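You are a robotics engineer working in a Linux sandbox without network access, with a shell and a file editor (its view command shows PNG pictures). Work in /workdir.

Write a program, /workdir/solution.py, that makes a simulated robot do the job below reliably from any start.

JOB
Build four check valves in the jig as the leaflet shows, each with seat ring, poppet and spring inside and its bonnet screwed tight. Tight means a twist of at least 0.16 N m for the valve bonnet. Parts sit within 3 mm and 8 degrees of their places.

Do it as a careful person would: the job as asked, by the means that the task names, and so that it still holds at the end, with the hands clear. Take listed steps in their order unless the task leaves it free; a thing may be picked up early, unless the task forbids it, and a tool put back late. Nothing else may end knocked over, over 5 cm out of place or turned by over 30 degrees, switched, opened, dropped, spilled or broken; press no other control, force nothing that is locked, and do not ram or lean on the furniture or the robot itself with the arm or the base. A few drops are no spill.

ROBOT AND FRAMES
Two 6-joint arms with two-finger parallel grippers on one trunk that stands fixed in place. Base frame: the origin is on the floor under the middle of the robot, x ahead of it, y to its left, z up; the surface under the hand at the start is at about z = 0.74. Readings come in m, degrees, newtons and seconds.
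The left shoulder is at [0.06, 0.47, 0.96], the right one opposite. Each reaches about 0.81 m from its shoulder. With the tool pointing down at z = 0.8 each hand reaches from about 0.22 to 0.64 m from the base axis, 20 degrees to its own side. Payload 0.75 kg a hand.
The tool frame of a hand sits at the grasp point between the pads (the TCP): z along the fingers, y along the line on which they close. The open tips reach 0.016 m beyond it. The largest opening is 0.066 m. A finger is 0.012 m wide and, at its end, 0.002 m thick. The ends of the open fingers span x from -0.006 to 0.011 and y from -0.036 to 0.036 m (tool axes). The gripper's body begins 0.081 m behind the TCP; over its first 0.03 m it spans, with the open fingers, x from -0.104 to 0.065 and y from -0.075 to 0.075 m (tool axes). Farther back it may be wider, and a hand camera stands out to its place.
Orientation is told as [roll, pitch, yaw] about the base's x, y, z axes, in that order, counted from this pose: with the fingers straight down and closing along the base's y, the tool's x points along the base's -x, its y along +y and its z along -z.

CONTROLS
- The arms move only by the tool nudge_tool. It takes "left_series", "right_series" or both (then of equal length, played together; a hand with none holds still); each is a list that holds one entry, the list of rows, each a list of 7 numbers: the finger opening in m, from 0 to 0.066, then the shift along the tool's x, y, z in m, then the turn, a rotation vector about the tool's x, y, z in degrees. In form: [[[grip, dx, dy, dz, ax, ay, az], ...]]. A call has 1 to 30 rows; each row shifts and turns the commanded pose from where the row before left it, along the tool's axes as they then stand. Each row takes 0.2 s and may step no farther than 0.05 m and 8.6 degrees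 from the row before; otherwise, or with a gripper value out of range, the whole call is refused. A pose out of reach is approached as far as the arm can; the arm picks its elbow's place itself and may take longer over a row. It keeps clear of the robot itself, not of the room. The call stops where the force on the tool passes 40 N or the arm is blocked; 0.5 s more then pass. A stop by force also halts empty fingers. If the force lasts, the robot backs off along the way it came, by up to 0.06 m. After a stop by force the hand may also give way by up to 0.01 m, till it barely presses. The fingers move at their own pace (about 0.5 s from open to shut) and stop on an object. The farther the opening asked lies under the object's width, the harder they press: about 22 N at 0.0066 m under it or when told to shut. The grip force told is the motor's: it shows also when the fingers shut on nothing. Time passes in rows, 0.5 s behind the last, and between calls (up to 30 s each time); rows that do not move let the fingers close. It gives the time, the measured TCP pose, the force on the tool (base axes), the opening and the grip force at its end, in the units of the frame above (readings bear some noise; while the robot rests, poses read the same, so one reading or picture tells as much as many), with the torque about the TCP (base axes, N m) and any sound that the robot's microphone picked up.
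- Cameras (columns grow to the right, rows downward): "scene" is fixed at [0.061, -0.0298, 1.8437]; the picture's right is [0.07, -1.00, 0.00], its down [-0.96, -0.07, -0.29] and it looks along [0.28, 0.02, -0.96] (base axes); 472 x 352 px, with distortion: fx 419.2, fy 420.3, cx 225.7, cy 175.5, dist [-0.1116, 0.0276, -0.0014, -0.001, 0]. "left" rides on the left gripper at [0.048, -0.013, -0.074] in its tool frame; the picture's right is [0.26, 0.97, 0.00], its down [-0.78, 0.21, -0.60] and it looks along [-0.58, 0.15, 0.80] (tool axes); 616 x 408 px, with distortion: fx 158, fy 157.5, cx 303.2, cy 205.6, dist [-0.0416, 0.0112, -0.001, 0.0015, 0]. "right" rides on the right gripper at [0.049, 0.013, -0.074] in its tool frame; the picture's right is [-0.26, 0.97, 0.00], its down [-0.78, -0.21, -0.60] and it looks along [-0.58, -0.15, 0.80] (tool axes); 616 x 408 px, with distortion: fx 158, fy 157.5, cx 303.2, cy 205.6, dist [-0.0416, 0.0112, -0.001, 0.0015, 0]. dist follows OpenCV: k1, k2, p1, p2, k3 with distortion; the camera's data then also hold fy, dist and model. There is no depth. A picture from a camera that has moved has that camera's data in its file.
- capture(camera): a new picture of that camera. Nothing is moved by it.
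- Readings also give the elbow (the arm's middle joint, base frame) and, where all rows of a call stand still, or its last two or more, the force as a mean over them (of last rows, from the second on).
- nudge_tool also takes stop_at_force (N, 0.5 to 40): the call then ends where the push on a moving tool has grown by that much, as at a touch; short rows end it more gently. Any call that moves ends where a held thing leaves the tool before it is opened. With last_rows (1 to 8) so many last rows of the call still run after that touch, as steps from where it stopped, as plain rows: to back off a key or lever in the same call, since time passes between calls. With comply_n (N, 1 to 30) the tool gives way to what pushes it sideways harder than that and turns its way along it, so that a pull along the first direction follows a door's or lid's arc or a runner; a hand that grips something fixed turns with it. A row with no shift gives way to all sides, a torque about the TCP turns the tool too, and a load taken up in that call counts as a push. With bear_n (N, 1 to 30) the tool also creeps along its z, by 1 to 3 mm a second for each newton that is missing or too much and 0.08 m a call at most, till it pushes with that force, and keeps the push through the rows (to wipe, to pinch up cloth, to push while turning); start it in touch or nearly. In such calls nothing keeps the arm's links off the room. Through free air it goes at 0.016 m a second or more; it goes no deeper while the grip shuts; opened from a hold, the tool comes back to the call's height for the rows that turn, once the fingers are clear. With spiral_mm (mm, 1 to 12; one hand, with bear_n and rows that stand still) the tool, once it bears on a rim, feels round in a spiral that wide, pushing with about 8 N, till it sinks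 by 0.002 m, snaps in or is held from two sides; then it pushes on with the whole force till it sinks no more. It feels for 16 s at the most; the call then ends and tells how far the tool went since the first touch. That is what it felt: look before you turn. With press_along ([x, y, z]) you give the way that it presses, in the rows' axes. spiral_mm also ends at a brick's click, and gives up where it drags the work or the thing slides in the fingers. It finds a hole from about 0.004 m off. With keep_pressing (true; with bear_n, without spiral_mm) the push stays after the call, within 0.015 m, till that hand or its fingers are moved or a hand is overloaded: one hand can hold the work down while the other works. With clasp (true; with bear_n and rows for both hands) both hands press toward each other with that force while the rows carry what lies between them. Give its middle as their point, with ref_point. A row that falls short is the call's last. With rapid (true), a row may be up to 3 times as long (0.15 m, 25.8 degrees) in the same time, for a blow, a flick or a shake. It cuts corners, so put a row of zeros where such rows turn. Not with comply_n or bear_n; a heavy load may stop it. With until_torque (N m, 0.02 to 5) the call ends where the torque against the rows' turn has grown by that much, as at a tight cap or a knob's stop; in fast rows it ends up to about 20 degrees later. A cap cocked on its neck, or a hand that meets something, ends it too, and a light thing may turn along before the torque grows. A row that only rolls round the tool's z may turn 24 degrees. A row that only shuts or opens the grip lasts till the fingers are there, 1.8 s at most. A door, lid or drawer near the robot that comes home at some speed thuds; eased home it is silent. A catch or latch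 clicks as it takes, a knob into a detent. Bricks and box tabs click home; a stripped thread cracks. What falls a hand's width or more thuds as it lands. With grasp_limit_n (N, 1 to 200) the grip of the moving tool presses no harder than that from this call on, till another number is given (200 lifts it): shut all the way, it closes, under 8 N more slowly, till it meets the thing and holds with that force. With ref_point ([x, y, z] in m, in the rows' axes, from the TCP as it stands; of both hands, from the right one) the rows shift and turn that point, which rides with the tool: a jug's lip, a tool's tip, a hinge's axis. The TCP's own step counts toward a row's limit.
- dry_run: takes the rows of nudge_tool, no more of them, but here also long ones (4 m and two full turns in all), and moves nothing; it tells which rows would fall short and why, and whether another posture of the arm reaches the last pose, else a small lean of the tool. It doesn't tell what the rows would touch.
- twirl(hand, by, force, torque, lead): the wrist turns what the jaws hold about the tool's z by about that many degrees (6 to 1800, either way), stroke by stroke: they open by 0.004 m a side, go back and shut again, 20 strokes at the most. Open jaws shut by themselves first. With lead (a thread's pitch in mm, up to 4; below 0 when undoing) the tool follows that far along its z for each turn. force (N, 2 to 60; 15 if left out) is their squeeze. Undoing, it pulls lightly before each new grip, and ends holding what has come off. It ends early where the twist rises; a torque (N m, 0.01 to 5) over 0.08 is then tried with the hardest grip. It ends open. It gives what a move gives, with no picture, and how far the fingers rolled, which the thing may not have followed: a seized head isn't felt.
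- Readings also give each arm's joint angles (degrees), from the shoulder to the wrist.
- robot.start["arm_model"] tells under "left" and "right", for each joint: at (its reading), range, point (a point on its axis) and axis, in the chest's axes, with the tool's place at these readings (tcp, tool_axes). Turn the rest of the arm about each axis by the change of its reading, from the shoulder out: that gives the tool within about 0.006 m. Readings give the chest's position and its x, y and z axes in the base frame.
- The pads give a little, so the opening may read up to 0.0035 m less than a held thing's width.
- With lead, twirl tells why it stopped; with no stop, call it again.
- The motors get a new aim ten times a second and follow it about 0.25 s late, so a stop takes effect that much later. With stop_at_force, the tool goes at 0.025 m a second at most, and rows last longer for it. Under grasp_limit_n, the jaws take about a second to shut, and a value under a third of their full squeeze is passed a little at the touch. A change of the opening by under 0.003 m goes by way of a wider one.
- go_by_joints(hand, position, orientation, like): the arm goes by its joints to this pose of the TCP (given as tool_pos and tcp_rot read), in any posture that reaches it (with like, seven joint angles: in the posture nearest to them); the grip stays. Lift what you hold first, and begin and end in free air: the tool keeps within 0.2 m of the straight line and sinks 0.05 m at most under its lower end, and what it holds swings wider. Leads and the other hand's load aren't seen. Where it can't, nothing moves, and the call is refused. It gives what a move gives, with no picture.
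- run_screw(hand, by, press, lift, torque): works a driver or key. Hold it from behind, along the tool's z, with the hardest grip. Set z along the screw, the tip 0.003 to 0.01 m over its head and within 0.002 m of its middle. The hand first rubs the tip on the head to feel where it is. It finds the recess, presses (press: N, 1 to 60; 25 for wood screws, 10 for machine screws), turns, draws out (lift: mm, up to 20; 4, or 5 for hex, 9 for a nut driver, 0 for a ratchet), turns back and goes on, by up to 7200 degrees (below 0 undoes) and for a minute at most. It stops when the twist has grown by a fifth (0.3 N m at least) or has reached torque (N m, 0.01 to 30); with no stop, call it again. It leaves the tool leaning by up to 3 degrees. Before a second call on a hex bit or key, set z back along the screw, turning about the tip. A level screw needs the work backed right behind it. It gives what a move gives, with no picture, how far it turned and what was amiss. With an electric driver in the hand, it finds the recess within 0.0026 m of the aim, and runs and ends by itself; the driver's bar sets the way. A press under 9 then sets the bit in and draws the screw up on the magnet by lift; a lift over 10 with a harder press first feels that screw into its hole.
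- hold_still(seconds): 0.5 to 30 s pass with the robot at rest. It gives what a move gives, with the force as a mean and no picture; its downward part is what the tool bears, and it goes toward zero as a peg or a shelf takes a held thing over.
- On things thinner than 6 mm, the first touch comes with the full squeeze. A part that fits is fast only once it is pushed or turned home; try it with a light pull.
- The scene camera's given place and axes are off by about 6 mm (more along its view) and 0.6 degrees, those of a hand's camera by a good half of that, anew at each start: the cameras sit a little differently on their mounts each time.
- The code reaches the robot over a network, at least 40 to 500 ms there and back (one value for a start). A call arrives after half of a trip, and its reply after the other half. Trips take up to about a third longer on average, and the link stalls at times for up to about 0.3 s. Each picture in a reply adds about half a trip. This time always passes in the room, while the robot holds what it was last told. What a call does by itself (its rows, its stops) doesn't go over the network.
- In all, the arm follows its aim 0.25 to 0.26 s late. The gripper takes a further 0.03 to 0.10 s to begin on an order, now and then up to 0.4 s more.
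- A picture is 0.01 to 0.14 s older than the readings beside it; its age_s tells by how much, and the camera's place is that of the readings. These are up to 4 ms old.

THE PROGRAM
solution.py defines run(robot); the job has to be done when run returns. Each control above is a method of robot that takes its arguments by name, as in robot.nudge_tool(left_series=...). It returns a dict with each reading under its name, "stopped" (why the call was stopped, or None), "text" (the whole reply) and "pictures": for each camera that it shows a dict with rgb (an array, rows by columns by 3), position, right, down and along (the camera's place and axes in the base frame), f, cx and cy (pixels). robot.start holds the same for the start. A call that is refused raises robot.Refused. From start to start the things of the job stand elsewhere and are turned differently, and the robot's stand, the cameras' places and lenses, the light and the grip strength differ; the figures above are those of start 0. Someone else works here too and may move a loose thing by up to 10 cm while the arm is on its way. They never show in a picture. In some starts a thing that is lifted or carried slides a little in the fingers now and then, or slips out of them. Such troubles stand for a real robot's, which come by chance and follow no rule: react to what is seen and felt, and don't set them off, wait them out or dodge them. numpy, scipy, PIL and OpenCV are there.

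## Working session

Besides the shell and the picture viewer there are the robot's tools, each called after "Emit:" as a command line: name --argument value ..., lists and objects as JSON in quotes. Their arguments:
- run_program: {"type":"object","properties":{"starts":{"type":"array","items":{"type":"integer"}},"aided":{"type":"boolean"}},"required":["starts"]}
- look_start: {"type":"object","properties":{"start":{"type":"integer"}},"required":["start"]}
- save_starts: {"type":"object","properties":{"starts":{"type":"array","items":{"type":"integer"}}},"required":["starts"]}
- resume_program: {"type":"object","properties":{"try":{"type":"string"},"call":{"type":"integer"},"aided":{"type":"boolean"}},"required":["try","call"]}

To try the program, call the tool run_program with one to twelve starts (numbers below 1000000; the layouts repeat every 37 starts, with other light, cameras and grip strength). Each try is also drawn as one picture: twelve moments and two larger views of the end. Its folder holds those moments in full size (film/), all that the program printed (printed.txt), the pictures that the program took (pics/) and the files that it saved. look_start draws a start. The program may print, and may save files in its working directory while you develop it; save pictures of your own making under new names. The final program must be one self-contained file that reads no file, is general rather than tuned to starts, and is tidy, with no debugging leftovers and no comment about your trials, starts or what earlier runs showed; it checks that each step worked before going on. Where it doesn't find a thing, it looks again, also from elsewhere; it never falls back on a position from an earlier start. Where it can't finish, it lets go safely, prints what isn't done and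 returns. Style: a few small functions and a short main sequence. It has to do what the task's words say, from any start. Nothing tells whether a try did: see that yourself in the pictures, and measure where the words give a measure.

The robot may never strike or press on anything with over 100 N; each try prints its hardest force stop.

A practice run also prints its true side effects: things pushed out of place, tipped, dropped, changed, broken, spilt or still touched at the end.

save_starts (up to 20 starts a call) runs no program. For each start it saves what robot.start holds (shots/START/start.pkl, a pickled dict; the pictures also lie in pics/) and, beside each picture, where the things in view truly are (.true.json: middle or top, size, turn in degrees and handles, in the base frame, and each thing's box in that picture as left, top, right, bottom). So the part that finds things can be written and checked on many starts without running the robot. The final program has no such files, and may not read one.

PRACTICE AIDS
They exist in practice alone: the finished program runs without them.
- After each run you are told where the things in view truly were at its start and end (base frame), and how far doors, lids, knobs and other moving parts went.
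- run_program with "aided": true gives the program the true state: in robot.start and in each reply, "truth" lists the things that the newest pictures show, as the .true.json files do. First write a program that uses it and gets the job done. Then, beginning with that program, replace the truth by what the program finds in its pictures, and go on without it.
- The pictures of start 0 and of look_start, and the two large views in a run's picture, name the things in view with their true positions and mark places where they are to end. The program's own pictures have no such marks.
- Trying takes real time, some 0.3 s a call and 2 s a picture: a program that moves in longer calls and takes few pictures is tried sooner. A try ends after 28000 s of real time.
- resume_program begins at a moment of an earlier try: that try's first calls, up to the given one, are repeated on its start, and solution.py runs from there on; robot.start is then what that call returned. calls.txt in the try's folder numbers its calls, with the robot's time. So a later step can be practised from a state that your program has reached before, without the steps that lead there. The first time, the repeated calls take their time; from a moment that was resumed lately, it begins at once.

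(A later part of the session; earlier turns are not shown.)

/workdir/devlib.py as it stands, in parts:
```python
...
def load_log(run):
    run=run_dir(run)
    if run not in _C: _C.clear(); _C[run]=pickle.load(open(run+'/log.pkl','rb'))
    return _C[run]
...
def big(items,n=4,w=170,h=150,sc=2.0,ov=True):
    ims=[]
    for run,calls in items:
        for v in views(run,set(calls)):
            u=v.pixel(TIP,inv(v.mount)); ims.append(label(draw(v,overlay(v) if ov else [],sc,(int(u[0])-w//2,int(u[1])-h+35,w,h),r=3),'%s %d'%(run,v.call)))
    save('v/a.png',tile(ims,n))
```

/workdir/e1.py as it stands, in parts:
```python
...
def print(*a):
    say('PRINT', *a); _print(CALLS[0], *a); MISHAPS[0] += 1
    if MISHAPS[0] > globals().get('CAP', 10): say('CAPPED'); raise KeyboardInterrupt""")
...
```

Emit:
run_program --starts '[25,26,27,28,29,30,31,32,33,34,35,36]' --aided true

```text
start 25: the program ran to its end; ended at 953 s after 508 calls; force stops 0; side effects: none; picture: runs/037_start25/film.png
truly, at the start (base frame, m): valve body middle [0.445, 0.231, 0.764], turned -129.0 degrees; valve body middle [0.384, 0.408, 0.76], turned -29.0 degrees; valve body middle [0.68, 0.365, 0.76], turned 5.0 degrees; valve body middle [0.555, 0.167, 0.76], turned 140.0 degrees; seat ring middle [0.276, -0.135, 0.744], turned -48.0 degrees; seat ring middle [0.391, -0.207, 0.748], turned -131.0 degrees; seat ring middle [0.312, -0.4, 0.744], turned -4.0 degrees; seat ring middle [0.337, -0.349, 0.744], turned 130.0 degrees; poppet middle [0.383, -0.082, 0.753], turned 134.0 degrees; poppet middle [0.368, -0.025, 0.753], turned -16.0 degrees; poppet middle [0.318, -0.035, 0.753], turned 69.0 degrees; poppet middle [0.536, -0.277, 0.757], turned -100.0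 degrees; valve spring middle [0.623, -0.32, 0.75], turned -137.0 degrees; valve spring middle [0.427, -0.272, 0.754], turned 104.0 degrees; valve spring middle [0.45, -0.34, 0.75], turned -148.0 degrees; valve spring middle [0.677, -0.218, 0.75], turned 23.0 degrees
truly, at the end (base frame, m): valve body middle [0.474, 0.136, 0.772], turned -90.0 degrees; valve body middle [0.474, 0.072, 0.772], turned -87.0 degrees; valve body middle [0.474, 0.008, 0.772], turned -30.0 degrees; valve body middle [0.474, -0.056, 0.772], turned 150.0 degrees; seat ring middle [0.276, -0.135, 0.744], turned -48.0 degrees; poppet middle [0.383, -0.082, 0.753], turned 134.0 degrees; poppet middle [0.368, -0.025, 0.753], turned -16.0 degrees; poppet middle [0.318, -0.035, 0.753], turned 69.0 degrees; poppet middle [0.536, -0.277, 0.757], turned -101.0 degrees; valve spring middle [0.623, -0.32, 0.75], turned -137.0 degrees; valve spring middle [0.427, -0.272, 0.754], turned 104.0 degrees; valve spring middle [0.45, -0.34, 0.75], turned -148.0 degrees; valve spring middle [0.677, -0.218, 0.75], turned 23.0 degrees; valve bonnet middle [0.308, 0.17, 0.763], turned 130.0 degrees; valve bonnet middle [0.305, 0.086, 0.763], turned -74.0 degrees; valve bonnet middle [0.615, 0.396, 0.763], turned -166.0 degrees
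179 trying again: stopped in row 11 (left hand): the held thing left the tool; the commanded pose is now the measured one
291 trying again: the seat ring does not rest in its place
500 trying again: the fingers do not get down round the seat ring
501 trying again: the left arm did not get where it was sent
503 trying again: the way is out of the left arm's reach
504 trying again: the way is out of the left arm's reach
505 trying again: the way is out of the left arm's reach
506 trying again: the way is out of the left arm's reach
507 trying again: the way is out of the left arm's reach
508 trying again: the way is out of the left arm's reach

start 26: the program ran to its end; ended at 2903 s after 1550 calls; force stops 0; side effects: none; picture: runs/037_start26/film.png
truly, at the start (base frame, m): valve body middle [0.408, -0.082, 0.76], turned 9.0 degrees; valve body middle [0.36, 0.38, 0.764], turned 133.0 degrees; valve body middle [0.387, 0.084, 0.76], turned 22.0 degrees; valve body middle [0.438, 0.172, 0.76], turned -141.0 degrees; seat ring middle [0.409, -0.333, 0.744], turned -169.0 degrees; seat ring middle [0.368, -0.161, 0.748], turned 127.0 degrees; seat ring middle [0.597, -0.087, 0.744], turned -148.0 degrees; seat ring middle [0.515, -0.335, 0.744], turned -65.0 degrees; poppet middle [0.506, -0.111, 0.753], turned -76.0 degrees; poppet middle [0.528, -0.251, 0.757], turned -115.0 degrees; poppet middle [0.412, 0.008, 0.753], turned 65.0 degrees; poppet middle [0.359, 0.016, 0.753], turned -44.0 degrees; valve spring middle [0.581, -0.333, 0.75], turned -178.0 degrees; valve spring middle [0.345, -0.052, 0.75], turned 144.0 degrees; valve spring middle [0.324, -0.191, 0.75], turned -2.0 degrees; valve spring middle [0.574, -0.293, 0.754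], turned -113.0 degrees
truly, at the end (base frame, m): valve body middle [0.524, -0.056, 0.772], turned 27.0 degrees; valve body middle [0.524, 0.136, 0.772], turned 146.0 degrees; valve body middle [0.524, 0.008, 0.772], turned 26.0 degrees; valve body middle [0.524, 0.072, 0.772], turned -154.0 degrees; valve bonnet middle [0.524, 0.008, 0.803], turned 48.0 degrees; valve bonnet middle [0.524, -0.056, 0.803], turned -103.0 degrees; valve bonnet middle [0.524, 0.136, 0.803], turned -83.0 degrees; valve bonnet middle [0.524, 0.072, 0.803], turned -20.0 degrees; short divider strip middle [0.418, -0.475, 0.771], turned -90.0 degrees; short divider strip middle [0.456, -0.475, 0.771], turned -90.0 degrees; black kit tray middle [0.455, 0.317, 0.746], turned -91.0 degrees; short divider strip middle [0.494, -0.475, 0.771], turned -90.0 degrees; strip rack middle [0.494, -0.475, 0.753], turned -90.0 degrees; blue kit tray middle [0.473, -0.215, 0.746], turned -90.0 degrees; long divider strip middle [0.532, -0.475, 0.771], turned -90.0 degrees; blue air hose middle [0.482, 0.496, 0.744]
339 trying again: the seat ring does not rest in its place
513 trying again: the poppet is no longer where it was

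start 27: the program ran to its end; ended at 3195 s after 1453 calls; force stops 0; side effects: none; picture: runs/037_start27/film.png
truly, at the start (base frame, m): valve body middle [0.376, 0.09, 0.76], turned 175.0 degrees; valve body middle [0.354, 0.009, 0.76], turned -14.0 degrees; valve body middle [0.269, 0.217, 0.76], turned 137.0 degrees; valve body middle [0.542, 0.052, 0.76], turned -64.0 degrees; seat ring middle [0.378, -0.078, 0.744], turned -20.0 degrees; seat ring middle [0.438, -0.272, 0.748], turned 40.0 degrees; seat ring middle [0.264, -0.202, 0.744], turned 59.0 degrees; seat ring middle [0.495, -0.157, 0.744], turned -121.0 degrees; poppet middle [0.365, -0.139, 0.753], turned 39.0 degrees; poppet middle [0.285, -0.063, 0.753], turned 6.0 degrees; poppet middle [0.546, -0.134, 0.753], turned -35.0 degrees; poppet middle [0.658, -0.311, 0.753], turned 115.0 degrees; valve spring middle [0.317, -0.343, 0.754], turned 36.0 degrees; valve spring middle [0.402, -0.228, 0.754], turned -47.0 degrees; valve spring middle [0.276, -0.134, 0.75], turned -167.0 degrees; valve spring middle [0.487, -0.232, 0.754], turned 107.0 degrees
truly, at the end (base frame, m): valve body middle [0.474, 0.022, 0.772], turned -154.0 degrees; valve body middle [0.474, 0.086, 0.772], turned -34.0 degrees; valve body middle [0.474, -0.106, 0.772], turned 86.0 degrees; valve body middle [0.474, -0.042, 0.772], turned -154.0 degrees; valve bonnet middle [0.474, 0.086, 0.803], turned -143.0 degrees; valve bonnet middle [0.474, -0.106, 0.803], turned -32.0 degrees; valve bonnet middle [0.474, 0.022, 0.803], turned -25.0 degrees; valve bonnet middle [0.474, -0.042, 0.803], turned -165.0 degrees; blue hose plug middle [0.341, 0.418, 0.748], turned 90.0 degrees; blue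 hose plug middle [0.341, 0.472, 0.748], turned 90.0 degrees; blue kit tray middle [0.424, -0.266, 0.746], turned -90.0 degrees; short divider strip middle [0.368, -0.525, 0.771], turned -90.0 degrees; blue air hose middle [0.432, 0.446, 0.744]; short divider strip middle [0.406, -0.525, 0.771], turned -90.0 degrees; black kit tray middle [0.424, 0.245, 0.746], turned -90.0 degrees; short divider strip middle [0.444, -0.525, 0.771], turned -90.0 degrees
348 trying again: the right arm did not get where it was sent
377 trying again: the fingers do not get down round the seat ring
378 trying again: the right arm did not get where it was sent
523 trying again: the poppet is no longer where it was
1432 trying again: the bonnet is not yet tight

start 28: the program ran to its end; ended at 3656 s after 1741 calls; force stops 0; side effects: none; picture: runs/037_start28/film.png
truly, at the start (base frame, m): valve body middle [0.553, 0.072, 0.76], turned 18.0 degrees; valve body middle [0.347, -0.086, 0.76], turned -82.0 degrees; valve body middle [0.306, 0.017, 0.76], turned -141.0 degrees; valve body middle [0.372, 0.098, 0.76], turned 102.0 degrees; seat ring middle [0.47, -0.402, 0.744], turned 176.0 degrees; seat ring middle [0.299, -0.128, 0.744], turned 85.0 degrees; seat ring middle [0.582, -0.302, 0.744], turned 25.0 degrees; seat ring middle [0.557, -0.384, 0.744], turned 79.0 degrees; poppet middle [0.407, -0.279, 0.757], turned 11.0 degrees; poppet middle [0.405, -0.084, 0.753], turned -42.0 degrees; poppet middle [0.277, -0.312, 0.753], turned -22.0 degrees; poppet middle [0.505, -0.207, 0.757], turned 87.0 degrees; valve spring middle [0.545, -0.087, 0.75], turned -129.0 degrees; valve spring middle [0.349, -0.39, 0.75], turned -60.0 degrees; valve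 spring middle [0.41, -0.232, 0.754], turned 143.0 degrees; valve spring middle [0.316, -0.218, 0.754], turned -96.0 degrees
truly, at the end (base frame, m): valve body middle [0.474, -0.042, 0.772], turned -34.0 degrees; valve body middle [0.474, -0.106, 0.772], turned -91.0 degrees; valve body middle [0.474, 0.085, 0.772], turned -150.0 degrees; valve body middle [0.474, 0.022, 0.772], turned 86.0 degrees; valve spring middle [0.473, -0.107, 0.79], turned -45.0 degrees; valve bonnet middle [0.31, -0.051, 0.755], turned 88.0 degrees; valve bonnet middle [0.478, 0.083, 0.81], turned -81.0 degrees; valve bonnet middle [0.474, -0.042, 0.803], turned 141.0 degrees; valve bonnet middle [0.474, 0.022, 0.803], turned -144.0 degrees; blue kit tray middle [0.424, -0.266, 0.746], turned -90.0 degrees; short divider strip middle [0.368, -0.525, 0.771], turned -90.0 degrees; short divider strip middle [0.406, -0.525, 0.771], turned -90.0 degrees; short divider strip middle [0.444, -0.525, 0.771], turned -90.0 degrees; long divider strip middle [0.482, -0.525, 0.771], turned -90.0 degrees; strip rack middle [0.444, -0.525, 0.753], turned -90.0 degrees; black kit tray middle [0.41, 0.244, 0.746], turned -94.0 degrees
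93 trying again: the spring is no longer where it was
316 trying again: the seat ring was not gripped well
661 trying again: the spring does not rest in its place
990 trying again: the bonnet is not yet tight
1203 trying again: stopped in row 14 (left hand): the held thing left the tool; the commanded pose is now the measured one
1289 trying again: the bonnet does not rest in its place
1408 trying again: stopped in row 15 (left hand): the held thing left the tool; the commanded pose is now the measured one
1518 trying again: the bonnet is no longer where it was
1630 trying again: the bonnet is no longer where it was
1741 trying again: the bonnet is no longer where it was

start 29: the program ran to its end; ended at 1828 s after 1040 calls; force stops 0; side effects: none; picture: runs/037_start29/film.png
truly, at the start (base frame, m): valve body middle [0.407, 0.128, 0.76], turned -70.0 degrees; valve body middle [0.391, 0.257, 0.764], turned 175.0 degrees; valve body middle [0.267, 0.285, 0.76], turned 111.0 degrees; valve body middle [0.358, 0.314, 0.764], turned 160.0 degrees; seat ring middle [0.533, -0.321, 0.748], turned 111.0 degrees; seat ring middle [0.443, -0.336, 0.748], turned -118.0 degrees; seat ring middle [0.367, 0.068, 0.744], turned 29.0 degrees; seat ring middle [0.561, -0.041, 0.744], turned 87.0 degrees; poppet middle [0.57, -0.187, 0.753], turned -8.0 degrees; poppet middle [0.541, 0.018, 0.753], turned -66.0 degrees; poppet middle [0.374, -0.121, 0.753], turned -157.0 degrees; poppet middle [0.561, -0.096, 0.753], turned 162.0 degrees; valve spring middle [0.608, -0.333, 0.75], turned 42.0 degrees; valve spring middle [0.364, -0.051, 0.75], turned -75.0 degrees; valve spring middle [0.647, -0.298, 0.75], turned 113.0 degrees; valve spring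 middle [0.404, -0.397, 0.75], turned 49.0 degrees
truly, at the end (base frame, m): valve body middle [0.475, -0.042, 0.772], turned -90.0 degrees; valve body middle [0.474, 0.022, 0.772], turned 147.0 degrees; valve body middle [0.475, 0.086, 0.772], turned 90.0 degrees; valve body middle [0.474, -0.105, 0.772], turned -150.0 degrees; poppet middle [0.474, -0.106, 0.787], turned -6.0 degrees; poppet middle [0.474, 0.086, 0.787], turned -129.0 degrees; poppet middle [0.474, -0.042, 0.787], turned 164.0 degrees; valve spring middle [0.474, -0.042, 0.79], turned -72.0 degrees; valve spring middle [0.475, 0.086, 0.79], turned 133.0 degrees; valve spring middle [0.474, -0.106, 0.79], turned 95.0 degrees; valve bonnet middle [0.478, -0.04, 0.81], turned -159.0 degrees; valve bonnet middle [0.328, 0.004, 0.763], turned -15.0 degrees; valve bonnet middle [0.505, 0.285, 0.767], turned 163.0 degrees; valve bonnet middle [0.474, 0.022, 0.803], turned 96.0 degrees; valve leaflet middle [0.691, -0.01, 0.873], turned -90.0 degrees; blue hose plug middle [0.341, 0.418, 0.748], turned 90.0 degrees
1013 trying again: the bonnet is not seen on its valve
1016 trying again: the bonnet is not seen on its valve
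1019 trying again: the bonnet is not seen on its valve
1022 trying again: the bonnet is not seen on its valve
1025 trying again: the bonnet is not seen on its valve
1028 trying again: the bonnet is not seen on its valve
1031 trying again: the bonnet is not seen on its valve
1034 trying again: the bonnet is not seen on its valve
1037 trying again: the bonnet is not seen on its valve
1040 trying again: the bonnet is not seen on its valve

start 30: the program ran to its end; ended at 1867 s after 1078 calls; force stops 0; side effects: none; picture: runs/037_start30/film.png
truly, at the start (base frame, m): valve body middle [0.515, 0.253, 0.764], turned -117.0 degrees; valve body middle [0.415, -0.048, 0.76], turned 67.0 degrees; valve body middle [0.386, 0.342, 0.764], turned -15.0 degrees; valve body middle [0.717, 0.401, 0.76], turned -140.0 degrees; seat ring middle [0.433, 0.105, 0.744], turned 13.0 degrees; seat ring middle [0.399, -0.205, 0.748], turned -58.0 degrees; seat ring middle [0.554, -0.258, 0.748], turned 148.0 degrees; seat ring middle [0.506, -0.269, 0.748], turned 151.0 degrees; poppet middle [0.591, 0.107, 0.753], turned -71.0 degrees; poppet middle [0.353, -0.091, 0.753], turned -4.0 degrees; poppet middle [0.424, 0.009, 0.753], turned -10.0 degrees; poppet middle [0.717, -0.223, 0.753], turned 140.0 degrees; valve spring middle [0.342, -0.378, 0.75], turned 136.0 degrees; valve spring middle [0.56, -0.141, 0.754], turned -158.0 degrees; valve spring middle [0.412, -0.341, 0.75], turned -79.0 degrees; valve spring middle [0.648, -0.288, 0.75], turned 13.0 degrees
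truly, at the end (base frame, m): valve body middle [0.523, 0.072, 0.772], turned -150.0 degrees; valve body middle [0.524, -0.056, 0.772], turned 91.0 degrees; valve body middle [0.524, 0.136, 0.772], turned -30.0 degrees; valve body middle [0.524, 0.009, 0.772], turned -150.0 degrees; poppet middle [0.591, 0.107, 0.753], turned -71.0 degrees; poppet middle [0.524, -0.056, 0.787], turned -2.0 degrees; poppet middle [0.524, 0.009, 0.787], turned -33.0 degrees; poppet middle [0.524, 0.072, 0.787], turned 170.0 degrees; valve spring middle [0.342, -0.378, 0.75], turned 136.0 degrees; valve spring middle [0.56, -0.141, 0.754], turned -158.0 degrees; valve spring middle [0.412, -0.341, 0.75], turned -79.0 degrees; valve spring middle [0.648, -0.288, 0.75], turned 13.0 degrees; valve bonnet middle [0.378, 0.162, 0.763], turned 2.0 degrees; valve bonnet middle [0.373, 0.086, 0.763], turned 67.0 degrees; valve bonnet middle [0.451, 0.331, 0.767], turned 9.0 degrees; valve bonnet middle [0.396, 0.41, 0.763], turned 146.0 degrees
1072 stopped: no poppet is to be found within reach
1072 not done: valve 1 from the right lacks spring, bonnet, tightening; valve 2 from the right lacks spring, bonnet, tightening; valve 3 from the right lacks spring, bonnet, tightening; valve 4 from the right lacks poppet, spring, bonnet, tightening

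start 31: the program ran to its end; ended at 1562 s after 845 calls; force stops 0; side effects: none; picture: runs/037_start31/film.png
truly, at the start (base frame, m): valve body middle [0.404, -0.039, 0.76], turned 72.0 degrees; valve body middle [0.4, 0.423, 0.76], turned -31.0 degrees; valve body middle [0.597, 0.122, 0.76], turned 65.0 degrees; valve body middle [0.332, 0.429, 0.76], turned -168.0 degrees; seat ring middle [0.609, -0.056, 0.744], turned 169.0 degrees; seat ring middle [0.528, -0.327, 0.744], turned 73.0 degrees; seat ring middle [0.429, 0.102, 0.744], turned -117.0 degrees; seat ring middle [0.326, -0.144, 0.744], turned -110.0 degrees; poppet middle [0.603, -0.096, 0.753], turned 172.0 degrees; poppet middle [0.526, -0.205, 0.757], turned -115.0 degrees; poppet middle [0.41, -0.088, 0.753], turned -84.0 degrees; poppet middle [0.31, -0.204, 0.753], turned 37.0 degrees; valve spring middle [0.445, -0.371, 0.75], turned -142.0 degrees; valve spring middle [0.329, -0.34, 0.75], turned 120.0 degrees; valve spring middle [0.487, -0.144, 0.754], turned 73.0 degrees; valve spring middle [0.485, -0.281, 0.754], turned 150.0 degrees
truly, at the end (base frame, m): valve body middle [0.524, -0.056, 0.772], turned 30.0 degrees; valve body middle [0.524, 0.008, 0.772], turned -90.0 degrees; valve body middle [0.425, 0.001, 0.765], turned 20.0 degrees; valve body middle [0.524, 0.072, 0.772], turned 148.0 degrees; seat ring middle [0.365, 0.111, 0.744], turned 133.0 degrees; seat ring middle [0.528, -0.327, 0.744], turned 73.0 degrees; seat ring middle [0.429, 0.102, 0.744], turned -117.0 degrees; seat ring middle [0.326, -0.144, 0.744], turned -110.0 degrees; poppet middle [0.603, -0.096, 0.753], turned 172.0 degrees; poppet middle [0.526, -0.205,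 0.757], turned -115.0 degrees; poppet middle [0.41, -0.088, 0.753], turned -84.0 degrees; poppet middle [0.31, -0.204, 0.753], turned 37.0 degrees; valve spring middle [0.445, -0.371, 0.75], turned -142.0 degrees; valve spring middle [0.329, -0.34, 0.75], turned 120.0 degrees; valve spring middle [0.487, -0.144, 0.754], turned 73.0 degrees; valve spring middle [0.485, -0.281, 0.754], turned 150.0 degrees
198 trying again: the body is no longer where it was
218 trying again: the body is no longer where it was
264 trying again: the body is no longer where it was
473 trying again: the body is no longer where it was
519 trying again: the body is no longer where it was
658 trying again: the body is no longer where it was
672 trying again: the body is no longer where it was
692 trying again: the body is no longer where it was
831 trying again: the body is no longer where it was
845 trying again: the body is no longer where it was

start 32: the program ran to its end; ended at 1812 s after 1082 calls; force stops 0; side effects: none; picture: runs/037_start32/film.png
truly, at the start (base frame, m): valve body middle [0.609, 0.264, 0.76], turned -122.0 degrees; valve body middle [0.397, 0.0, 0.76], turned -68.0 degrees; valve body middle [0.28, 0.113, 0.76], turned -134.0 degrees; valve body middle [0.315, 0.048, 0.76], turned -18.0 degrees; seat ring middle [0.633, -0.383, 0.744], turned -97.0 degrees; seat ring middle [0.304, -0.006, 0.744], turned 106.0 degrees; seat ring middle [0.363, -0.407, 0.744], turned -63.0 degrees; seat ring middle [0.704, -0.289, 0.744], turned 109.0 degrees; poppet middle [0.51, -0.158, 0.753], turned 69.0 degrees; poppet middle [0.368, -0.067, 0.753], turned -96.0 degrees; poppet middle [0.557, -0.022, 0.753], turned -3.0 degrees; poppet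 middle [0.448, -0.298, 0.757], turned -69.0 degrees; valve spring middle [0.35, -0.121, 0.75], turned 108.0 degrees; valve spring middle [0.274, -0.044, 0.75], turned 75.0 degrees; valve spring middle [0.551, -0.079, 0.75], turned 66.0 degrees; valve spring middle [0.422, -0.184, 0.754], turned 103.0 degrees
truly, at the end (base frame, m): valve body middle [0.474, -0.106, 0.772], turned 150.0 degrees; valve body middle [0.474, -0.042, 0.772], turned -91.0 degrees; valve body middle [0.474, 0.086, 0.772], turned -90.0 degrees; valve body middle [0.477, 0.017, 0.773], turned 16.0 degrees; poppet middle [0.474, -0.041, 0.787], turned -82.0 degrees; poppet middle [0.474, 0.086, 0.787], turned -68.0 degrees; valve spring middle [0.474, -0.041, 0.79], turned 121.0 degrees; valve spring middle [0.487, -0.002, 0.775], turned -24.0 degrees; valve spring middle [0.474, 0.086, 0.79], turned 105.0 degrees; valve spring middle [0.474, -0.106, 0.79], turned 67.0 degrees; valve bonnet middle [0.475, 0.026, 0.81], turned 155.0 degrees; valve bonnet middle [0.35, 0.368, 0.763], turned 26.0 degrees; valve bonnet middle [0.58, 0.009, 0.755], turned -180.0 degrees; valve bonnet middle [0.351, 0.126, 0.763], turned -73.0 degrees; valve leaflet middle [0.691, -0.01, 0.873], turned -90.0 degrees; short divider strip middle [0.368, -0.525, 0.771], turned -90.0 degrees
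818 trying again: the bonnet does not rest in its place
978 trying again: the bonnet does not rest in its place
1081 trying again: the way is out of the left arm's reach
1081 trying again: the way is out of the left arm's reach
1081 trying again: the way is out of the left arm's reach
1081 trying again: the way is out of the left arm's reach
1081 trying again: the way is out of the left arm's reach
1081 trying again: the way is out of the left arm's reach
1082 trying again: the way is out of the left arm's reach
1082 trying again: the way is out of the left arm's reach

start 33: the program ran to its end; ended at 3040 s after 1443 calls; force stops 0; side effects: none; picture: runs/037_start33/film.png
truly, at the start (base frame, m): valve body middle [0.391, 0.204, 0.764], turned 23.0 degrees; valve body middle [0.6, -0.076, 0.76], turned 132.0 degrees; valve body middle [0.544, 0.225, 0.764], turned -67.0 degrees; valve body middle [0.388, 0.107, 0.76], turned 32.0 degrees; seat ring middle [0.429, -0.049, 0.744], turned 139.0 degrees; seat ring middle [0.419, -0.409, 0.744], turned -41.0 degrees; seat ring middle [0.387, -0.12, 0.744], turned -21.0 degrees; seat ring middle [0.581, -0.328, 0.748], turned -92.0 degrees; poppet middle [0.446, -0.112, 0.753], turned 100.0 degrees; poppet middle [0.357, -0.068, 0.753], turned 64.0 degrees; poppet middle [0.403, 0.026, 0.753], turned 29.0 degrees; poppet middle [0.447, 0.017, 0.753], turned 172.0 degrees; valve spring middle [0.39, -0.333, 0.754], turned 65.0 degrees; valve spring middle [0.527, -0.396, 0.75], turned -132.0 degrees; valve spring middle [0.513, -0.211, 0.754], turned 122.0 degrees; valve spring middle [0.44, -0.195, 0.754], turned 144.0 degrees
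truly, at the end (base frame, m): valve body middle [0.524, -0.106, 0.772], turned -34.0 degrees; valve body middle [0.524, -0.042, 0.772], turned 147.0 degrees; valve body middle [0.524, 0.086, 0.772], turned -94.0 degrees; valve body middle [0.524, 0.022, 0.772], turned 26.0 degrees; poppet middle [0.524, -0.107, 0.787], turned 96.0 degrees; valve spring middle [0.524, -0.107, 0.79], turned 13.0 degrees; valve bonnet middle [0.524, -0.106, 0.803], turned 135.0 degrees; valve bonnet middle [0.524, 0.086, 0.803], turned -84.0 degrees; valve bonnet middle [0.524, 0.022, 0.803], turned -134.0 degrees; valve bonnet middle [0.524, -0.042, 0.803], turned 67.0 degrees; blue hose plug middle [0.391, 0.418, 0.748], turned 90.0 degrees; blue hose plug middle [0.391, 0.472, 0.748], turned 90.0 degrees; short divider strip middle [0.418, -0.525, 0.771], turned -90.0 degrees; yellow hose plug middle [0.379, 0.523, 0.748], turned 90.0 degrees; blue air hose middle [0.482, 0.446, 0.744]; short divider strip middle [0.456, -0.525, 0.771], turned -90.0 degrees
61 trying again: the body is no longer where it was
706 trying again: there is no longer room to grip the spring from this side

start 34: the program ran to its end; ended at 4610 s after 2328 calls; force stops 1, the hardest at 40 N; side effects: cv bonnet on the floor; picture: runs/037_start34/film.png
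truly, at the start (base frame, m): valve body middle [0.407, -0.094, 0.76], turned 45.0 degrees; valve body middle [0.57, 0.204, 0.764], turned 91.0 degrees; valve body middle [0.339, -0.075, 0.76], turned 150.0 degrees; valve body middle [0.338, -0.009, 0.76], turned 34.0 degrees; seat ring middle [0.695, -0.315, 0.744], turned 168.0 degrees; seat ring middle [0.574, -0.362, 0.748], turned 25.0 degrees; seat ring middle [0.341, -0.188, 0.744], turned -24.0 degrees; seat ring middle [0.648, -0.3, 0.744], turned 179.0 degrees; poppet middle [0.365, -0.353, 0.757], turned -58.0 degrees; poppet middle [0.46, -0.077, 0.753], turned 174.0 degrees; poppet middle [0.594, -0.054, 0.753], turned -175.0 degrees; poppet middle [0.44, -0.15, 0.753], turned 29.0 degrees; valve spring middle [0.617, -0.211, 0.75], turned 146.0 degrees; valve spring middle [0.481, -0.472, 0.75], turned -81.0 degrees; valve spring middle [0.424, -0.444, 0.75], turned -83.0 degrees; valve spring middle [0.381, -0.165, 0.75], turned 90.0 degrees
truly, at the end (base frame, m): valve body middle [0.524, -0.092, 0.772], turned 31.0 degrees; valve body middle [0.58, 0.049, 0.767], turned 71.0 degrees; valve body middle [0.524, -0.029, 0.772], turned 150.0 degrees; valve body middle [0.524, -0.156, 0.772], turned 30.0 degrees; valve spring middle [0.522, -0.093, 0.79], turned 141.0 degrees; valve spring middle [0.524, -0.156, 0.79], turned 5.0 degrees; valve spring middle [0.524, -0.028, 0.79], turned -34.0 degrees; valve bonnet middle [0.063, 0.257, 0.017], turned -26.0 degrees; valve bonnet middle [0.606, 0.028, 0.756], turned 41.0 degrees; valve bonnet middle [0.529, 0.031, 0.809], turned 90.0 degrees; valve bonnet middle [0.514, 0.04, 0.777], turned 79.0 degrees; valve leaflet middle [0.743, -0.041,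 0.873], turned -89.0 degrees; black kit tray middle [0.463, 0.235, 0.746], turned -86.0 degrees; blue kit tray middle [0.473, -0.316, 0.746], turned -90.0 degrees; short divider strip middle [0.418, -0.575, 0.771], turned -90.0 degrees; short divider strip middle [0.456, -0.575, 0.771], turned -90.0 degrees
745 trying again: the bonnet does not rest in its place
893 trying again: the bonnet does not rest in its place
1126 trying again: the way is out of the left arm's reach
1335 trying again: stopped in row 10 (left hand): the force on the tool passed its limit at 40 N (the readings are from after the stop); the commanded pose is now the measured one
1516 trying again: the bonnet does not rest in its place
1714 trying again: the bonnet is no longer where it was
1995 trying again: the bonnet is no longer where it was
2106 trying again: the bonnet is no longer where it was
2217 trying again: the bonnet is no longer where it was
2328 trying again: the bonnet is no longer where it was

start 35: the program ran to its end; ended at 2712 s after 1510 calls; force stops 0; side effects: none; picture: runs/037_start35/film.png
truly, at the start (base frame, m): valve body middle [0.45, 0.037, 0.76], turned 156.0 degrees; valve body middle [0.387, 0.02, 0.76], turned -49.0 degrees; valve body middle [0.434, -0.122, 0.76], turned -141.0 degrees; valve body middle [0.319, -0.003, 0.76], turned -34.0 degrees; seat ring middle [0.67, -0.37, 0.744], turned 88.0 degrees; seat ring middle [0.563, -0.264, 0.744], turned 75.0 degrees; seat ring middle [0.597, -0.149, 0.744], turned -160.0 degrees; seat ring middle [0.4, -0.41, 0.748], turned -120.0 degrees; poppet middle [0.367, -0.195, 0.753], turned -57.0 degrees; poppet middle [0.375, -0.12, 0.753], turned -46.0 degrees; poppet middle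 [0.549, -0.416, 0.757], turned -114.0 degrees; poppet middle [0.423, -0.245, 0.753], turned 114.0 degrees; valve spring middle [0.417, -0.535, 0.75], turned -82.0 degrees; valve spring middle [0.672, -0.414, 0.75], turned 133.0 degrees; valve spring middle [0.507, -0.485, 0.75], turned 70.0 degrees; valve spring middle [0.738, -0.396, 0.75], turned 147.0 degrees
truly, at the end (base frame, m): valve body middle [0.524, -0.207, 0.772], turned 150.0 degrees; valve body middle [0.524, -0.143, 0.772], turned -90.0 degrees; valve body middle [0.524, -0.015, 0.772], turned -150.0 degrees; valve body middle [0.524, -0.079, 0.772], turned -30.0 degrees; poppet middle [0.523, -0.207, 0.787], turned -109.0 degrees; valve spring middle [0.417, -0.535, 0.75], turned -82.0 degrees; valve spring middle [0.524, -0.015, 0.79], turned 163.0 degrees; valve spring middle [0.524, -0.079, 0.79], turned 101.0 degrees; valve spring middle [0.524, -0.144, 0.79], turned 145.0 degrees; valve bonnet middle [0.573, 0.313, 0.763], turned -69.0 degrees; valve bonnet middle [0.347, -0.162, 0.763], turned 114.0 degrees; valve bonnet middle [0.73, 0.248, 0.763], turned 152.0 degrees; valve bonnet middle [0.365, 0.102, 0.767], turned -84.0 degrees; blue hose plug middle [0.391, 0.372, 0.748], turned 90.0 degrees; blue hose plug middle [0.391, 0.318, 0.748], turned 90.0 degrees; yellow hose plug middle [0.379, 0.423, 0.748], turned 90.0 degrees
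995 trying again: the spring is no longer where it was
1504 stopped: no spring is to be found within reach
1504 not done: valve 1 from the right lacks spring, bonnet, tightening; valve 2 from the right lacks bonnet, tightening; valve 3 from the right lacks bonnet, tightening; valve 4 from the right lacks bonnet, tightening

start 36: the program ran to its end; ended at 2556 s after 1461 calls; force stops 0; side effects: none; picture: runs/037_start36/film.png
truly, at the start (base frame, m): valve body middle [0.32, 0.376, 0.76], turned 105.0 degrees; valve body middle [0.496, 0.418, 0.76], turned -97.0 degrees; valve body middle [0.578, 0.336, 0.764], turned 78.0 degrees; seat ring middle [0.326, -0.177, 0.744], turned -59.0 degrees; seat ring middle [0.62, -0.301, 0.744], turned 147.0 degrees; seat ring middle [0.363, 0.02, 0.744], turned 171.0 degrees; seat ring middle [0.48, -0.346, 0.744], turned 120.0 degrees; poppet middle [0.31, -0.261, 0.753], turned 28.0 degrees; poppet middle [0.333, -0.081, 0.753], turned -66.0 degrees; poppet middle [0.326, -0.22, 0.753], turned 43.0 degrees; poppet middle [0.376, -0.054, 0.753], turned -17.0 degrees; valve spring middle [0.534, -0.342, 0.75], turned 104.0 degrees; valve spring middle [0.6, 0.014, 0.75], turned -171.0 degrees; valve spring middle [0.555, -0.161, 0.754], turned 70.0 degrees; valve spring middle [0.361, -0.281, 0.754], turned 159.0 degrees; valve bonnet middle [0.388, 0.102, 0.763], turned -6.0 degrees
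truly, at the end (base frame, m): valve body middle [0.524, 0.072, 0.772], turned 86.0 degrees; valve body middle [0.524, 0.136, 0.772], turned -94.0 degrees; valve bonnet middle [0.524, 0.008, 0.803], turned -10.0 degrees; valve bonnet middle [0.524, 0.136, 0.803], turned 36.0 degrees; valve bonnet middle [0.524, 0.072, 0.803], turned 163.0 degrees; short divider strip middle [0.418, -0.475, 0.771], turned -90.0 degrees; blue hose plug middle [0.391, 0.468, 0.748], turned 90.0 degrees; short divider strip middle [0.456, -0.475, 0.771], turned -90.0 degrees; black kit tray middle [0.474, 0.295, 0.746], turned -90.0 degrees; short divider strip middle [0.494, -0.475, 0.771], turned -90.0 degrees; blue hose plug middle [0.391, 0.522, 0.748], turned 90.0 degrees; strip rack middle [0.494, -0.475, 0.753], turned -90.0 degrees; blue kit tray middle [0.473, -0.215, 0.746], turned -90.0 degrees; long divider strip middle [0.532, -0.475, 0.771], turned -90.0 degrees; blue air hose middle [0.482, 0.496, 0.744]; yellow hose plug middle [0.379, 0.573, 0.748], turned 90.0 degrees
```

```bash
cd /workdir; for s in 28 29 32 34; do echo "== $s"; awk '/STEP fit bonnet/{f=1} f' runs/037_start$s/log.txt | grep -E "STEP|PRINT|FELT|wiggled| pick|CONFIRM|insert|gripped" | cut -c1-150 | head -22; done
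```

```text
== 28
796 STEP fit bonnet 2 t=1513
796  pick bonnet left (15, -50) [290.   87.7 742. ] yaw 40.0 tilt 0.0 0.96
812    gripped 34.2 22.8 [ 0.8  0.  -0.9]
812  insert 2 -50
832      wiggled (0.004,) [477.2  18.9 801.1] [-15.9  17.5   4.7]
836      wiggled (0.005,) [477.8  18.2 801. ] [-15.5  17.7   3.9]
837    FELT bonnet [ 0.9  1.8 35.4] shift [-0.4  0.5] tips 49.0 [-15.5  17.7   3.9]
841    CONFIRM bonnet 2 [ 0.4  0.8 32.6] yaw 8.8 tilt 0.0 0.64 T[-32.1 242.1] z[-8. 38.] tilt 0 yaw -36.0
841 STEP screw 2 t=1599
990 PRINT trying again: the bonnet is not yet tight
1008 STEP fit bonnet 1 t=1982
1008  pick bonnet right (10, 60) [383.1  15.2 742. ] yaw 30.0 tilt 0.0 0.96
1026    gripped 33.7 23.8 [-0.8 -0.2  0.3]
1026  insert 1 55
1043    FELT bonnet [ 0.5 -0.2 33.4] shift [-0.4 -0.6] tips 46.7 [-11.7 -11.9   1.7]
1047    CONFIRM bonnet 1 [-0.5  0.4 33.4] yaw 54.8 tilt 0.0 0.78 T[-31.7 306.1] z[-8. 38.] tilt 0 yaw -36.0
1047 STEP screw 1 t=2057
1184 STEP fit bonnet 3 t=2395
1184  pick bonnet left (10, -50) [450.4 262.6 742. ] yaw 40.0 tilt 0.0 0.98
1202    gripped 34.6 22.5 [ 3.4  0.2 -1. ]
1202  insert 3 -50
1203 PRINT trying again: stopped in row 14 (left hand): the held thing left the tool; the commanded pose is now the measured one
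== 29
792 STEP fit bonnet 2 t=1326
792  pick bonnet left (15, -50) [288.9  79.5 742. ] yaw 40.0 tilt 0.0 0.95
807    gripped 33.5 32.7 [-1.6 -0.  -0.7]
807  insert 2 -50
826    FELT bonnet [-0.8  0.9 33.6] shift [-0.4  0.5] tips 45.0 [ 1.2 -2.5  9.1]
830    CONFIRM bonnet 2 [-0.1  0.  32.9] yaw 9.1 tilt 0.0 0.68 
830 STEP screw 2 t=1391
969 STEP fit bonnet 1 t=1704
969  pick bonnet right (10, 50) [312.9 -64.6 742. ] yaw 19.8 tilt 0.0 1.00
985    gripped 33.9 32.8 [-0.7 -0.3 -0.5]
985  insert 1 50
997      wiggled (0.004,) [476.9 -40.7 800.9] [13.1 12.3  9.2]
1000      wiggled (0.004,) [476.9 -40.6 800.7] [13.4 14.2  9.7]
1002      wiggled (0.005,) [477.2 -40.1 800.2] [11.  11.5 12.7]
1003    FELT bonnet [ 0.4  0.6 36. ] shift [-0.4 -0.5] tips 48.1 [11.  11.5 12.7]
1010    CONFIRM bonnet 1 [-0.3 -0.3 32.6] yaw 50.0 tilt 0.0 0.49 T[1.4 1.2] z[31. 84.] tilt 11 yaw -159.0
1010 STEP screw 1 t=1779
1013 PRINT trying again: the bonnet is not seen on its valve
1016 PRINT trying again: the bonnet is not seen on its valve
1019 PRINT trying again: the bonnet is not seen on its valve
1022 PRINT trying again: the bonnet is not seen on its valve
1025 PRINT trying again: the bonnet is not seen on its valve
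== 32
776 STEP fit bonnet 2 t=1267
776  pick bonnet left (15, -50) [382.8  56.2 742. ] yaw 40.0 tilt 0.0 0.96
792    gripped 33.8 33.1 [ 2.   0.2 -0.8]
792  insert 2 -50
805    FELT bonnet [ 0.6  1.1 33.5] shift [-0.4  0.5] tips 45.8 [ 10.  -11.2  10.6]
818    CONFIRM bonnet 2 False 0.33 
818 PRINT trying again: the bonnet does not rest in its place
925    CONFIRM bonnet 2 False 0.37 
925  pick bonnet left (15, 0) [602.  375.5 742. ] yaw 30.0 tilt 0.0 0.97
941    gripped 33.8 33.2 [-0.8 -0.  -0.9]
941  insert 2 -40
961      wiggled (0.004,) [473.   25.  801.4] [-4.3  6.  16.2]
965    FELT bonnet [-0.7  0.4 35. ] shift [-0.5  0.4] tips 49.4 [-6.   4.2 21.2]
978    CONFIRM bonnet 2 False 0.27 
978 PRINT trying again: the bonnet does not rest in its place
1017  pick bonnet left (15, -80) [326.7  98.5 742. ] yaw 10.0 tilt 0.0 0.88
1032    gripped 33.8 33.3 [ 2.8  0.2 -1.1]
1032  insert 2 -55
1049      wiggled (0.004,) [482.1  18.2 800.7] [-8.4  9.5  1.2]
1052      wiggled (0.004,) [482.8  16.8 800.2] [-9.9  8.4  4.6]
1055      wiggled (0.004,) [482.5  16.8 800.2] [ 2.2 -4.8  5.2]
1057      wiggled (0.005,) [482.5  17.  800.7] [-9.   8.5  1.6]
== 34
700 STEP fit bonnet 3 t=1199
700  pick bonnet left (25, -70) [416.4  80.2 742. ] yaw 20.0 tilt 0.0 0.96
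714    gripped 33.8 30.4 [-0.6 -0.1 -2. ]
714  insert 3 -50
727      wiggled (0.004,) [532.6  27.4 797.6] [ 7.4 -5.8  6. ]
730      wiggled (0.004,) [533.   26.9 797.3] [-1.2  1.9  7.1]
732    FELT bonnet [ 1.3  1.9 35.4] shift [-0.4  0.5] tips 45.1 [13.  -9.9  9.8]
745    CONFIRM bonnet 3 False 0.28 
745 PRINT trying again: the bonnet does not rest in its place
852    CONFIRM bonnet 3 False 0.28 
852  pick bonnet left (25, -30) [434.2 -21.2 742. ] yaw 0.0 tilt 0.0 0.96
866    gripped 34.1 30.2 [-0.6 -0.1 -2.7]
866  insert 3 -35
879      wiggled (0.004,) [532.8  30.4 792.3] [-10.4  12.3   4.5]
880    FELT bonnet [ 1.7 -0.4 30.6] shift [-0.6  0.4] tips 40.6 [-10.4  12.3   4.5]
893    CONFIRM bonnet 3 False 0.25 
893 PRINT trying again: the bonnet does not rest in its place
1000    CONFIRM bonnet 3 False 0.21 
1000  pick bonnet left (25, 20) [319.5 157.  742. ] yaw 50.0 tilt 0.0 0.95
1012    gripped 33.8 29.9 [ 0.4 -0.1  0. ]
1012  insert 3 -35
1031      wiggled (0.004,) [532.2  26.7 810.3] [-9.9  8.2  8.1]
```

```bash
cd /workdir && sed -n '/^792  pick bonnet/,/^818 PRINT/p' runs/037_start32/log.txt | cut -c1-190; cat > t92.py <<'E'
from devlib import *
def caps(run,a,b): return [r['call'] for n,k,r in load_log(run) if n=='capture' and a<=r['call']<=b]
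if __name__=='__main__':
    A=sys.argv[1:]; items=[]
    for x in A:
        run,a,b=x.split(','); items.append((run,caps(run,int(a),int(b)))); print(items[-1])
    big(items,n=5,w=130,h=130,sc=2.4)
E
python t92.py 37:32,792,812 37:29,985,1010
```

```text
('37:32', [792, 795, 797, 805, 809, 812])
('37:29', [985, 989, 991, 1003, 1007, 1010])
```

View /workdir/v/a.png

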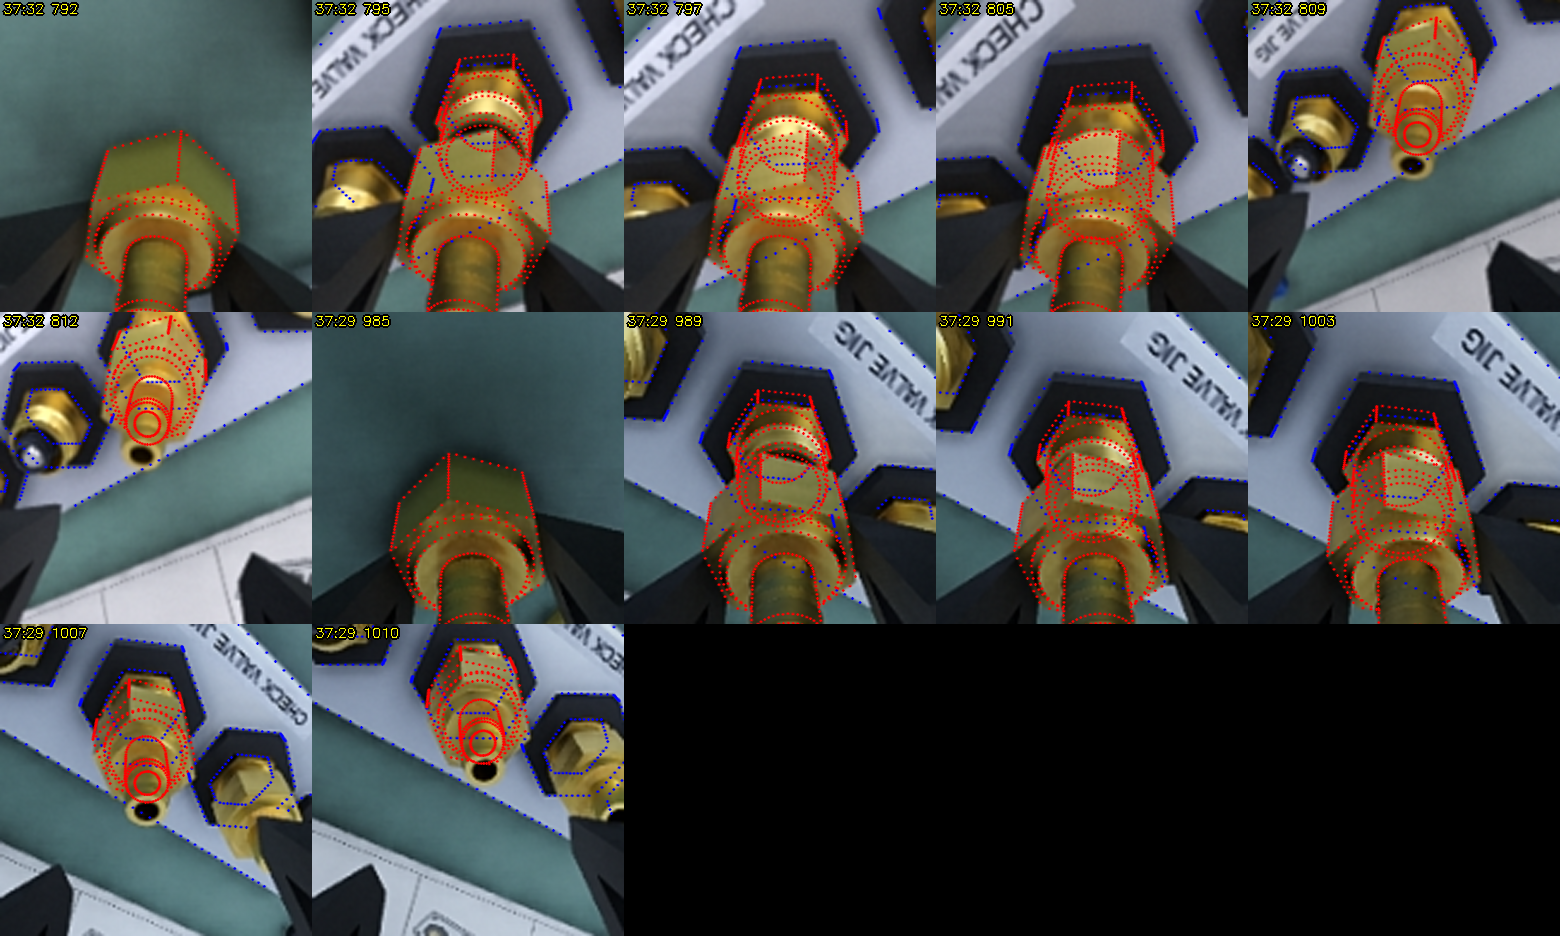

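```bash
cd /workdir && p(){ awk -v a=$2 -v b=$3 '$1>=a && $1<=b' runs/037_start$1/log.txt | cut -c1-180; }; p 32 792 812; echo; p 29 985 1010; echo; p 34 714 740; echo; p 28 1280 1289
```

```text
792    load [ 2.   0.2 -0.8] change [0.3 1.3 0.1] [-0.5 -0.2 -1.4] 0.63 w 33.8 
792    gripped 33.8 33.1 [ 2.   0.2 -0.8]
792  insert 2 -50
795    load [ 2.1  0.1 -1. ] change [-0.1  0.2  0.2] [-0.1  0.1 -1.8] 0.71 w 33.8 
795    target [ 0.6 -0.2] 0.64 jig 0.91 off [ 0.1 -0.2  0.5] AT [-1.2 -0.6 55.4]
797    load [ 2.2  0.1 -1.1] change [-0.   0.1  0.1] [-0.   0.1 -0.3] 0.71 w 33.8 
797    target [ 0.6 -0.3] 0.65 jig 0.92 off [ 0.2 -0.4  0.6] AT [-1.   1.4 42.4]
804      lower [ 0.1 -0.5  0.4] [ 10.  -11.2  10.6]
805    load [ 2.2  0.1 -1.3] change [0.  0.3 0.2] [ 1.  -0.1 -0.1] 0.71 w 33.8 
805    target [ 0.9 -0.4] 0.71 jig 0.91 off [-0.1 -0.3  1. ] AT [-1.1  0.6 33.5]
805    FELT bonnet [ 0.6  1.1 33.5] shift [-0.4  0.5] tips 45.8 [ 10.  -11.2  10.6]
809    placed bonnet 2 False 0.35
812    placed bonnet 2 False 0.43

985    load [-0.7 -0.3 -0.5] change [ 1.  -1.   0.1] [-0.5 -0.4 -0.1] 0.70 w 33.9 T[-1.1 -1.4] z[-12.  34.] tilt 0 yaw -160.0
985    gripped 33.9 32.8 [-0.7 -0.3 -0.5]
985  insert 1 50
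989    load [-0.7 -0.4 -0.8] change [-0.1 -0.1  0.3] [-0.3 -0.1 -0.3] 0.69 w 33.9 T[-1.7 -1.1] z[52. 98.] tilt 0 yaw -160.0
989    target [ 0.1 -0.3] 0.70 jig 0.94 off [0.6 0.  0.6] AT [ 1.1 -0.3 52.7]
991    load [-0.7 -0.4 -0.8] change [-0.  -0.1  0. ] [-0.1 -0.  -0.1] 0.72 w 33.9 T[-2.2 -0.9] z[45. 92.] tilt 1 yaw -160.0
991    target [ 0.1 -0.4] 0.60 jig 0.90 off [0.7 0.2 0.9] AT [-0.4 -0.6 46.8]
997      wiggled (0.004,) [476.9 -40.7 800.9] [13.1 12.3  9.2]
1000      wiggled (0.004,) [476.9 -40.6 800.7] [13.4 14.2  9.7]
1002      wiggled (0.005,) [477.2 -40.1 800.2] [11.  11.5 12.7]
1002      lower [1.6 2.2 3.7] [11.  11.5 12.7]
1003    load [-0.8 -0.4 -0.8] change [-0.9  0.6 -0. ] [2.6 4.4 0.3] 0.72 w 33.9 T[-2.  -0.8] z[34. 84.] tilt 5 yaw -160.0
1003    target [0.7 0.2] 0.74 jig 0.91 off [0.3 0.3 0.7] AT [-0.6  0.4 36. ]
1003    FELT bonnet [ 0.4  0.6 36. ] shift [-0.4 -0.5] tips 48.1 [11.  11.5 12.7]
1007    placed bonnet 1 False 0.47
1010    placed bonnet 1 [-0.3 -0.3 32.6] yaw 50.0 tilt 0.0 0.49
1010    CONFIRM bonnet 1 [-0.3 -0.3 32.6] yaw 50.0 tilt 0.0 0.49 T[1.4 1.2] z[31. 84.] tilt 11 yaw -159.0
1010 STEP screw 1 t=1779
1010  strokes 1 right [10, np.int64(60)]

714    load [-0.6 -0.1 -2. ] change [-0.   1.1  0.2] [-0.1 -0.2 -0. ] 0.65 w 33.8 
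714    gripped 33.8 30.4 [-0.6 -0.1 -2. ]
714  insert 3 -50
717    load [-0.3 -0.  -2.4] change [0.1 0.4 0.2] [-0.3 -0.3  0.3] 0.65 w 33.8 
717    target [-0.2 -0.5] 0.60 jig 0.83 off [ 0.  -0.6  1.1] AT [-0.2  1.8 52.8]
719    load [-0.2 -0.  -2.6] change [-0.   0.1  0.1] [-0.3 -0.1  0.1] 0.64 w 33.8 
719    target [-0.1 -0.5] 0.63 jig 0.85 off [ 0.1 -0.5  1.2] AT [ 0.2  0.2 46.7]
727      wiggled (0.004,) [532.6  27.4 797.6] [ 7.4 -5.8  6. ]
730      wiggled (0.004,) [533.   26.9 797.3] [-1.2  1.9  7.1]
731      lower [ 1.2 -1.1  2.1] [13.  -9.9  9.8]
732    load [-0.5 -0.1 -3.1] change [-0.2  2.9  0.9] [13.3  0.8 -0.1] 0.65 w 33.8 
732    target [ 0.2 -0.7] 0.53 jig 0.85 off [-0.  -0.8  1.1] AT [-1.8  1.4 35.4]
732    FELT bonnet [ 1.3  1.9 35.4] shift [-0.4  0.5] tips 45.1 [13.  -9.9  9.8]
736    placed bonnet 3 False 0.33
739    placed bonnet 3 False 0.29

1280    placed bonnet 3 False 0.41
1283    placed bonnet 3 False 0.40
1286    placed bonnet 3 False 0.38
1289    placed bonnet 3 False 0.40
1289    CONFIRM bonnet 3 False 0.40 T[ 0.6 -0.9] z[29. 86.] tilt 12 yaw -81.0
1289 PRINT trying again: the bonnet does not rest in its place
```

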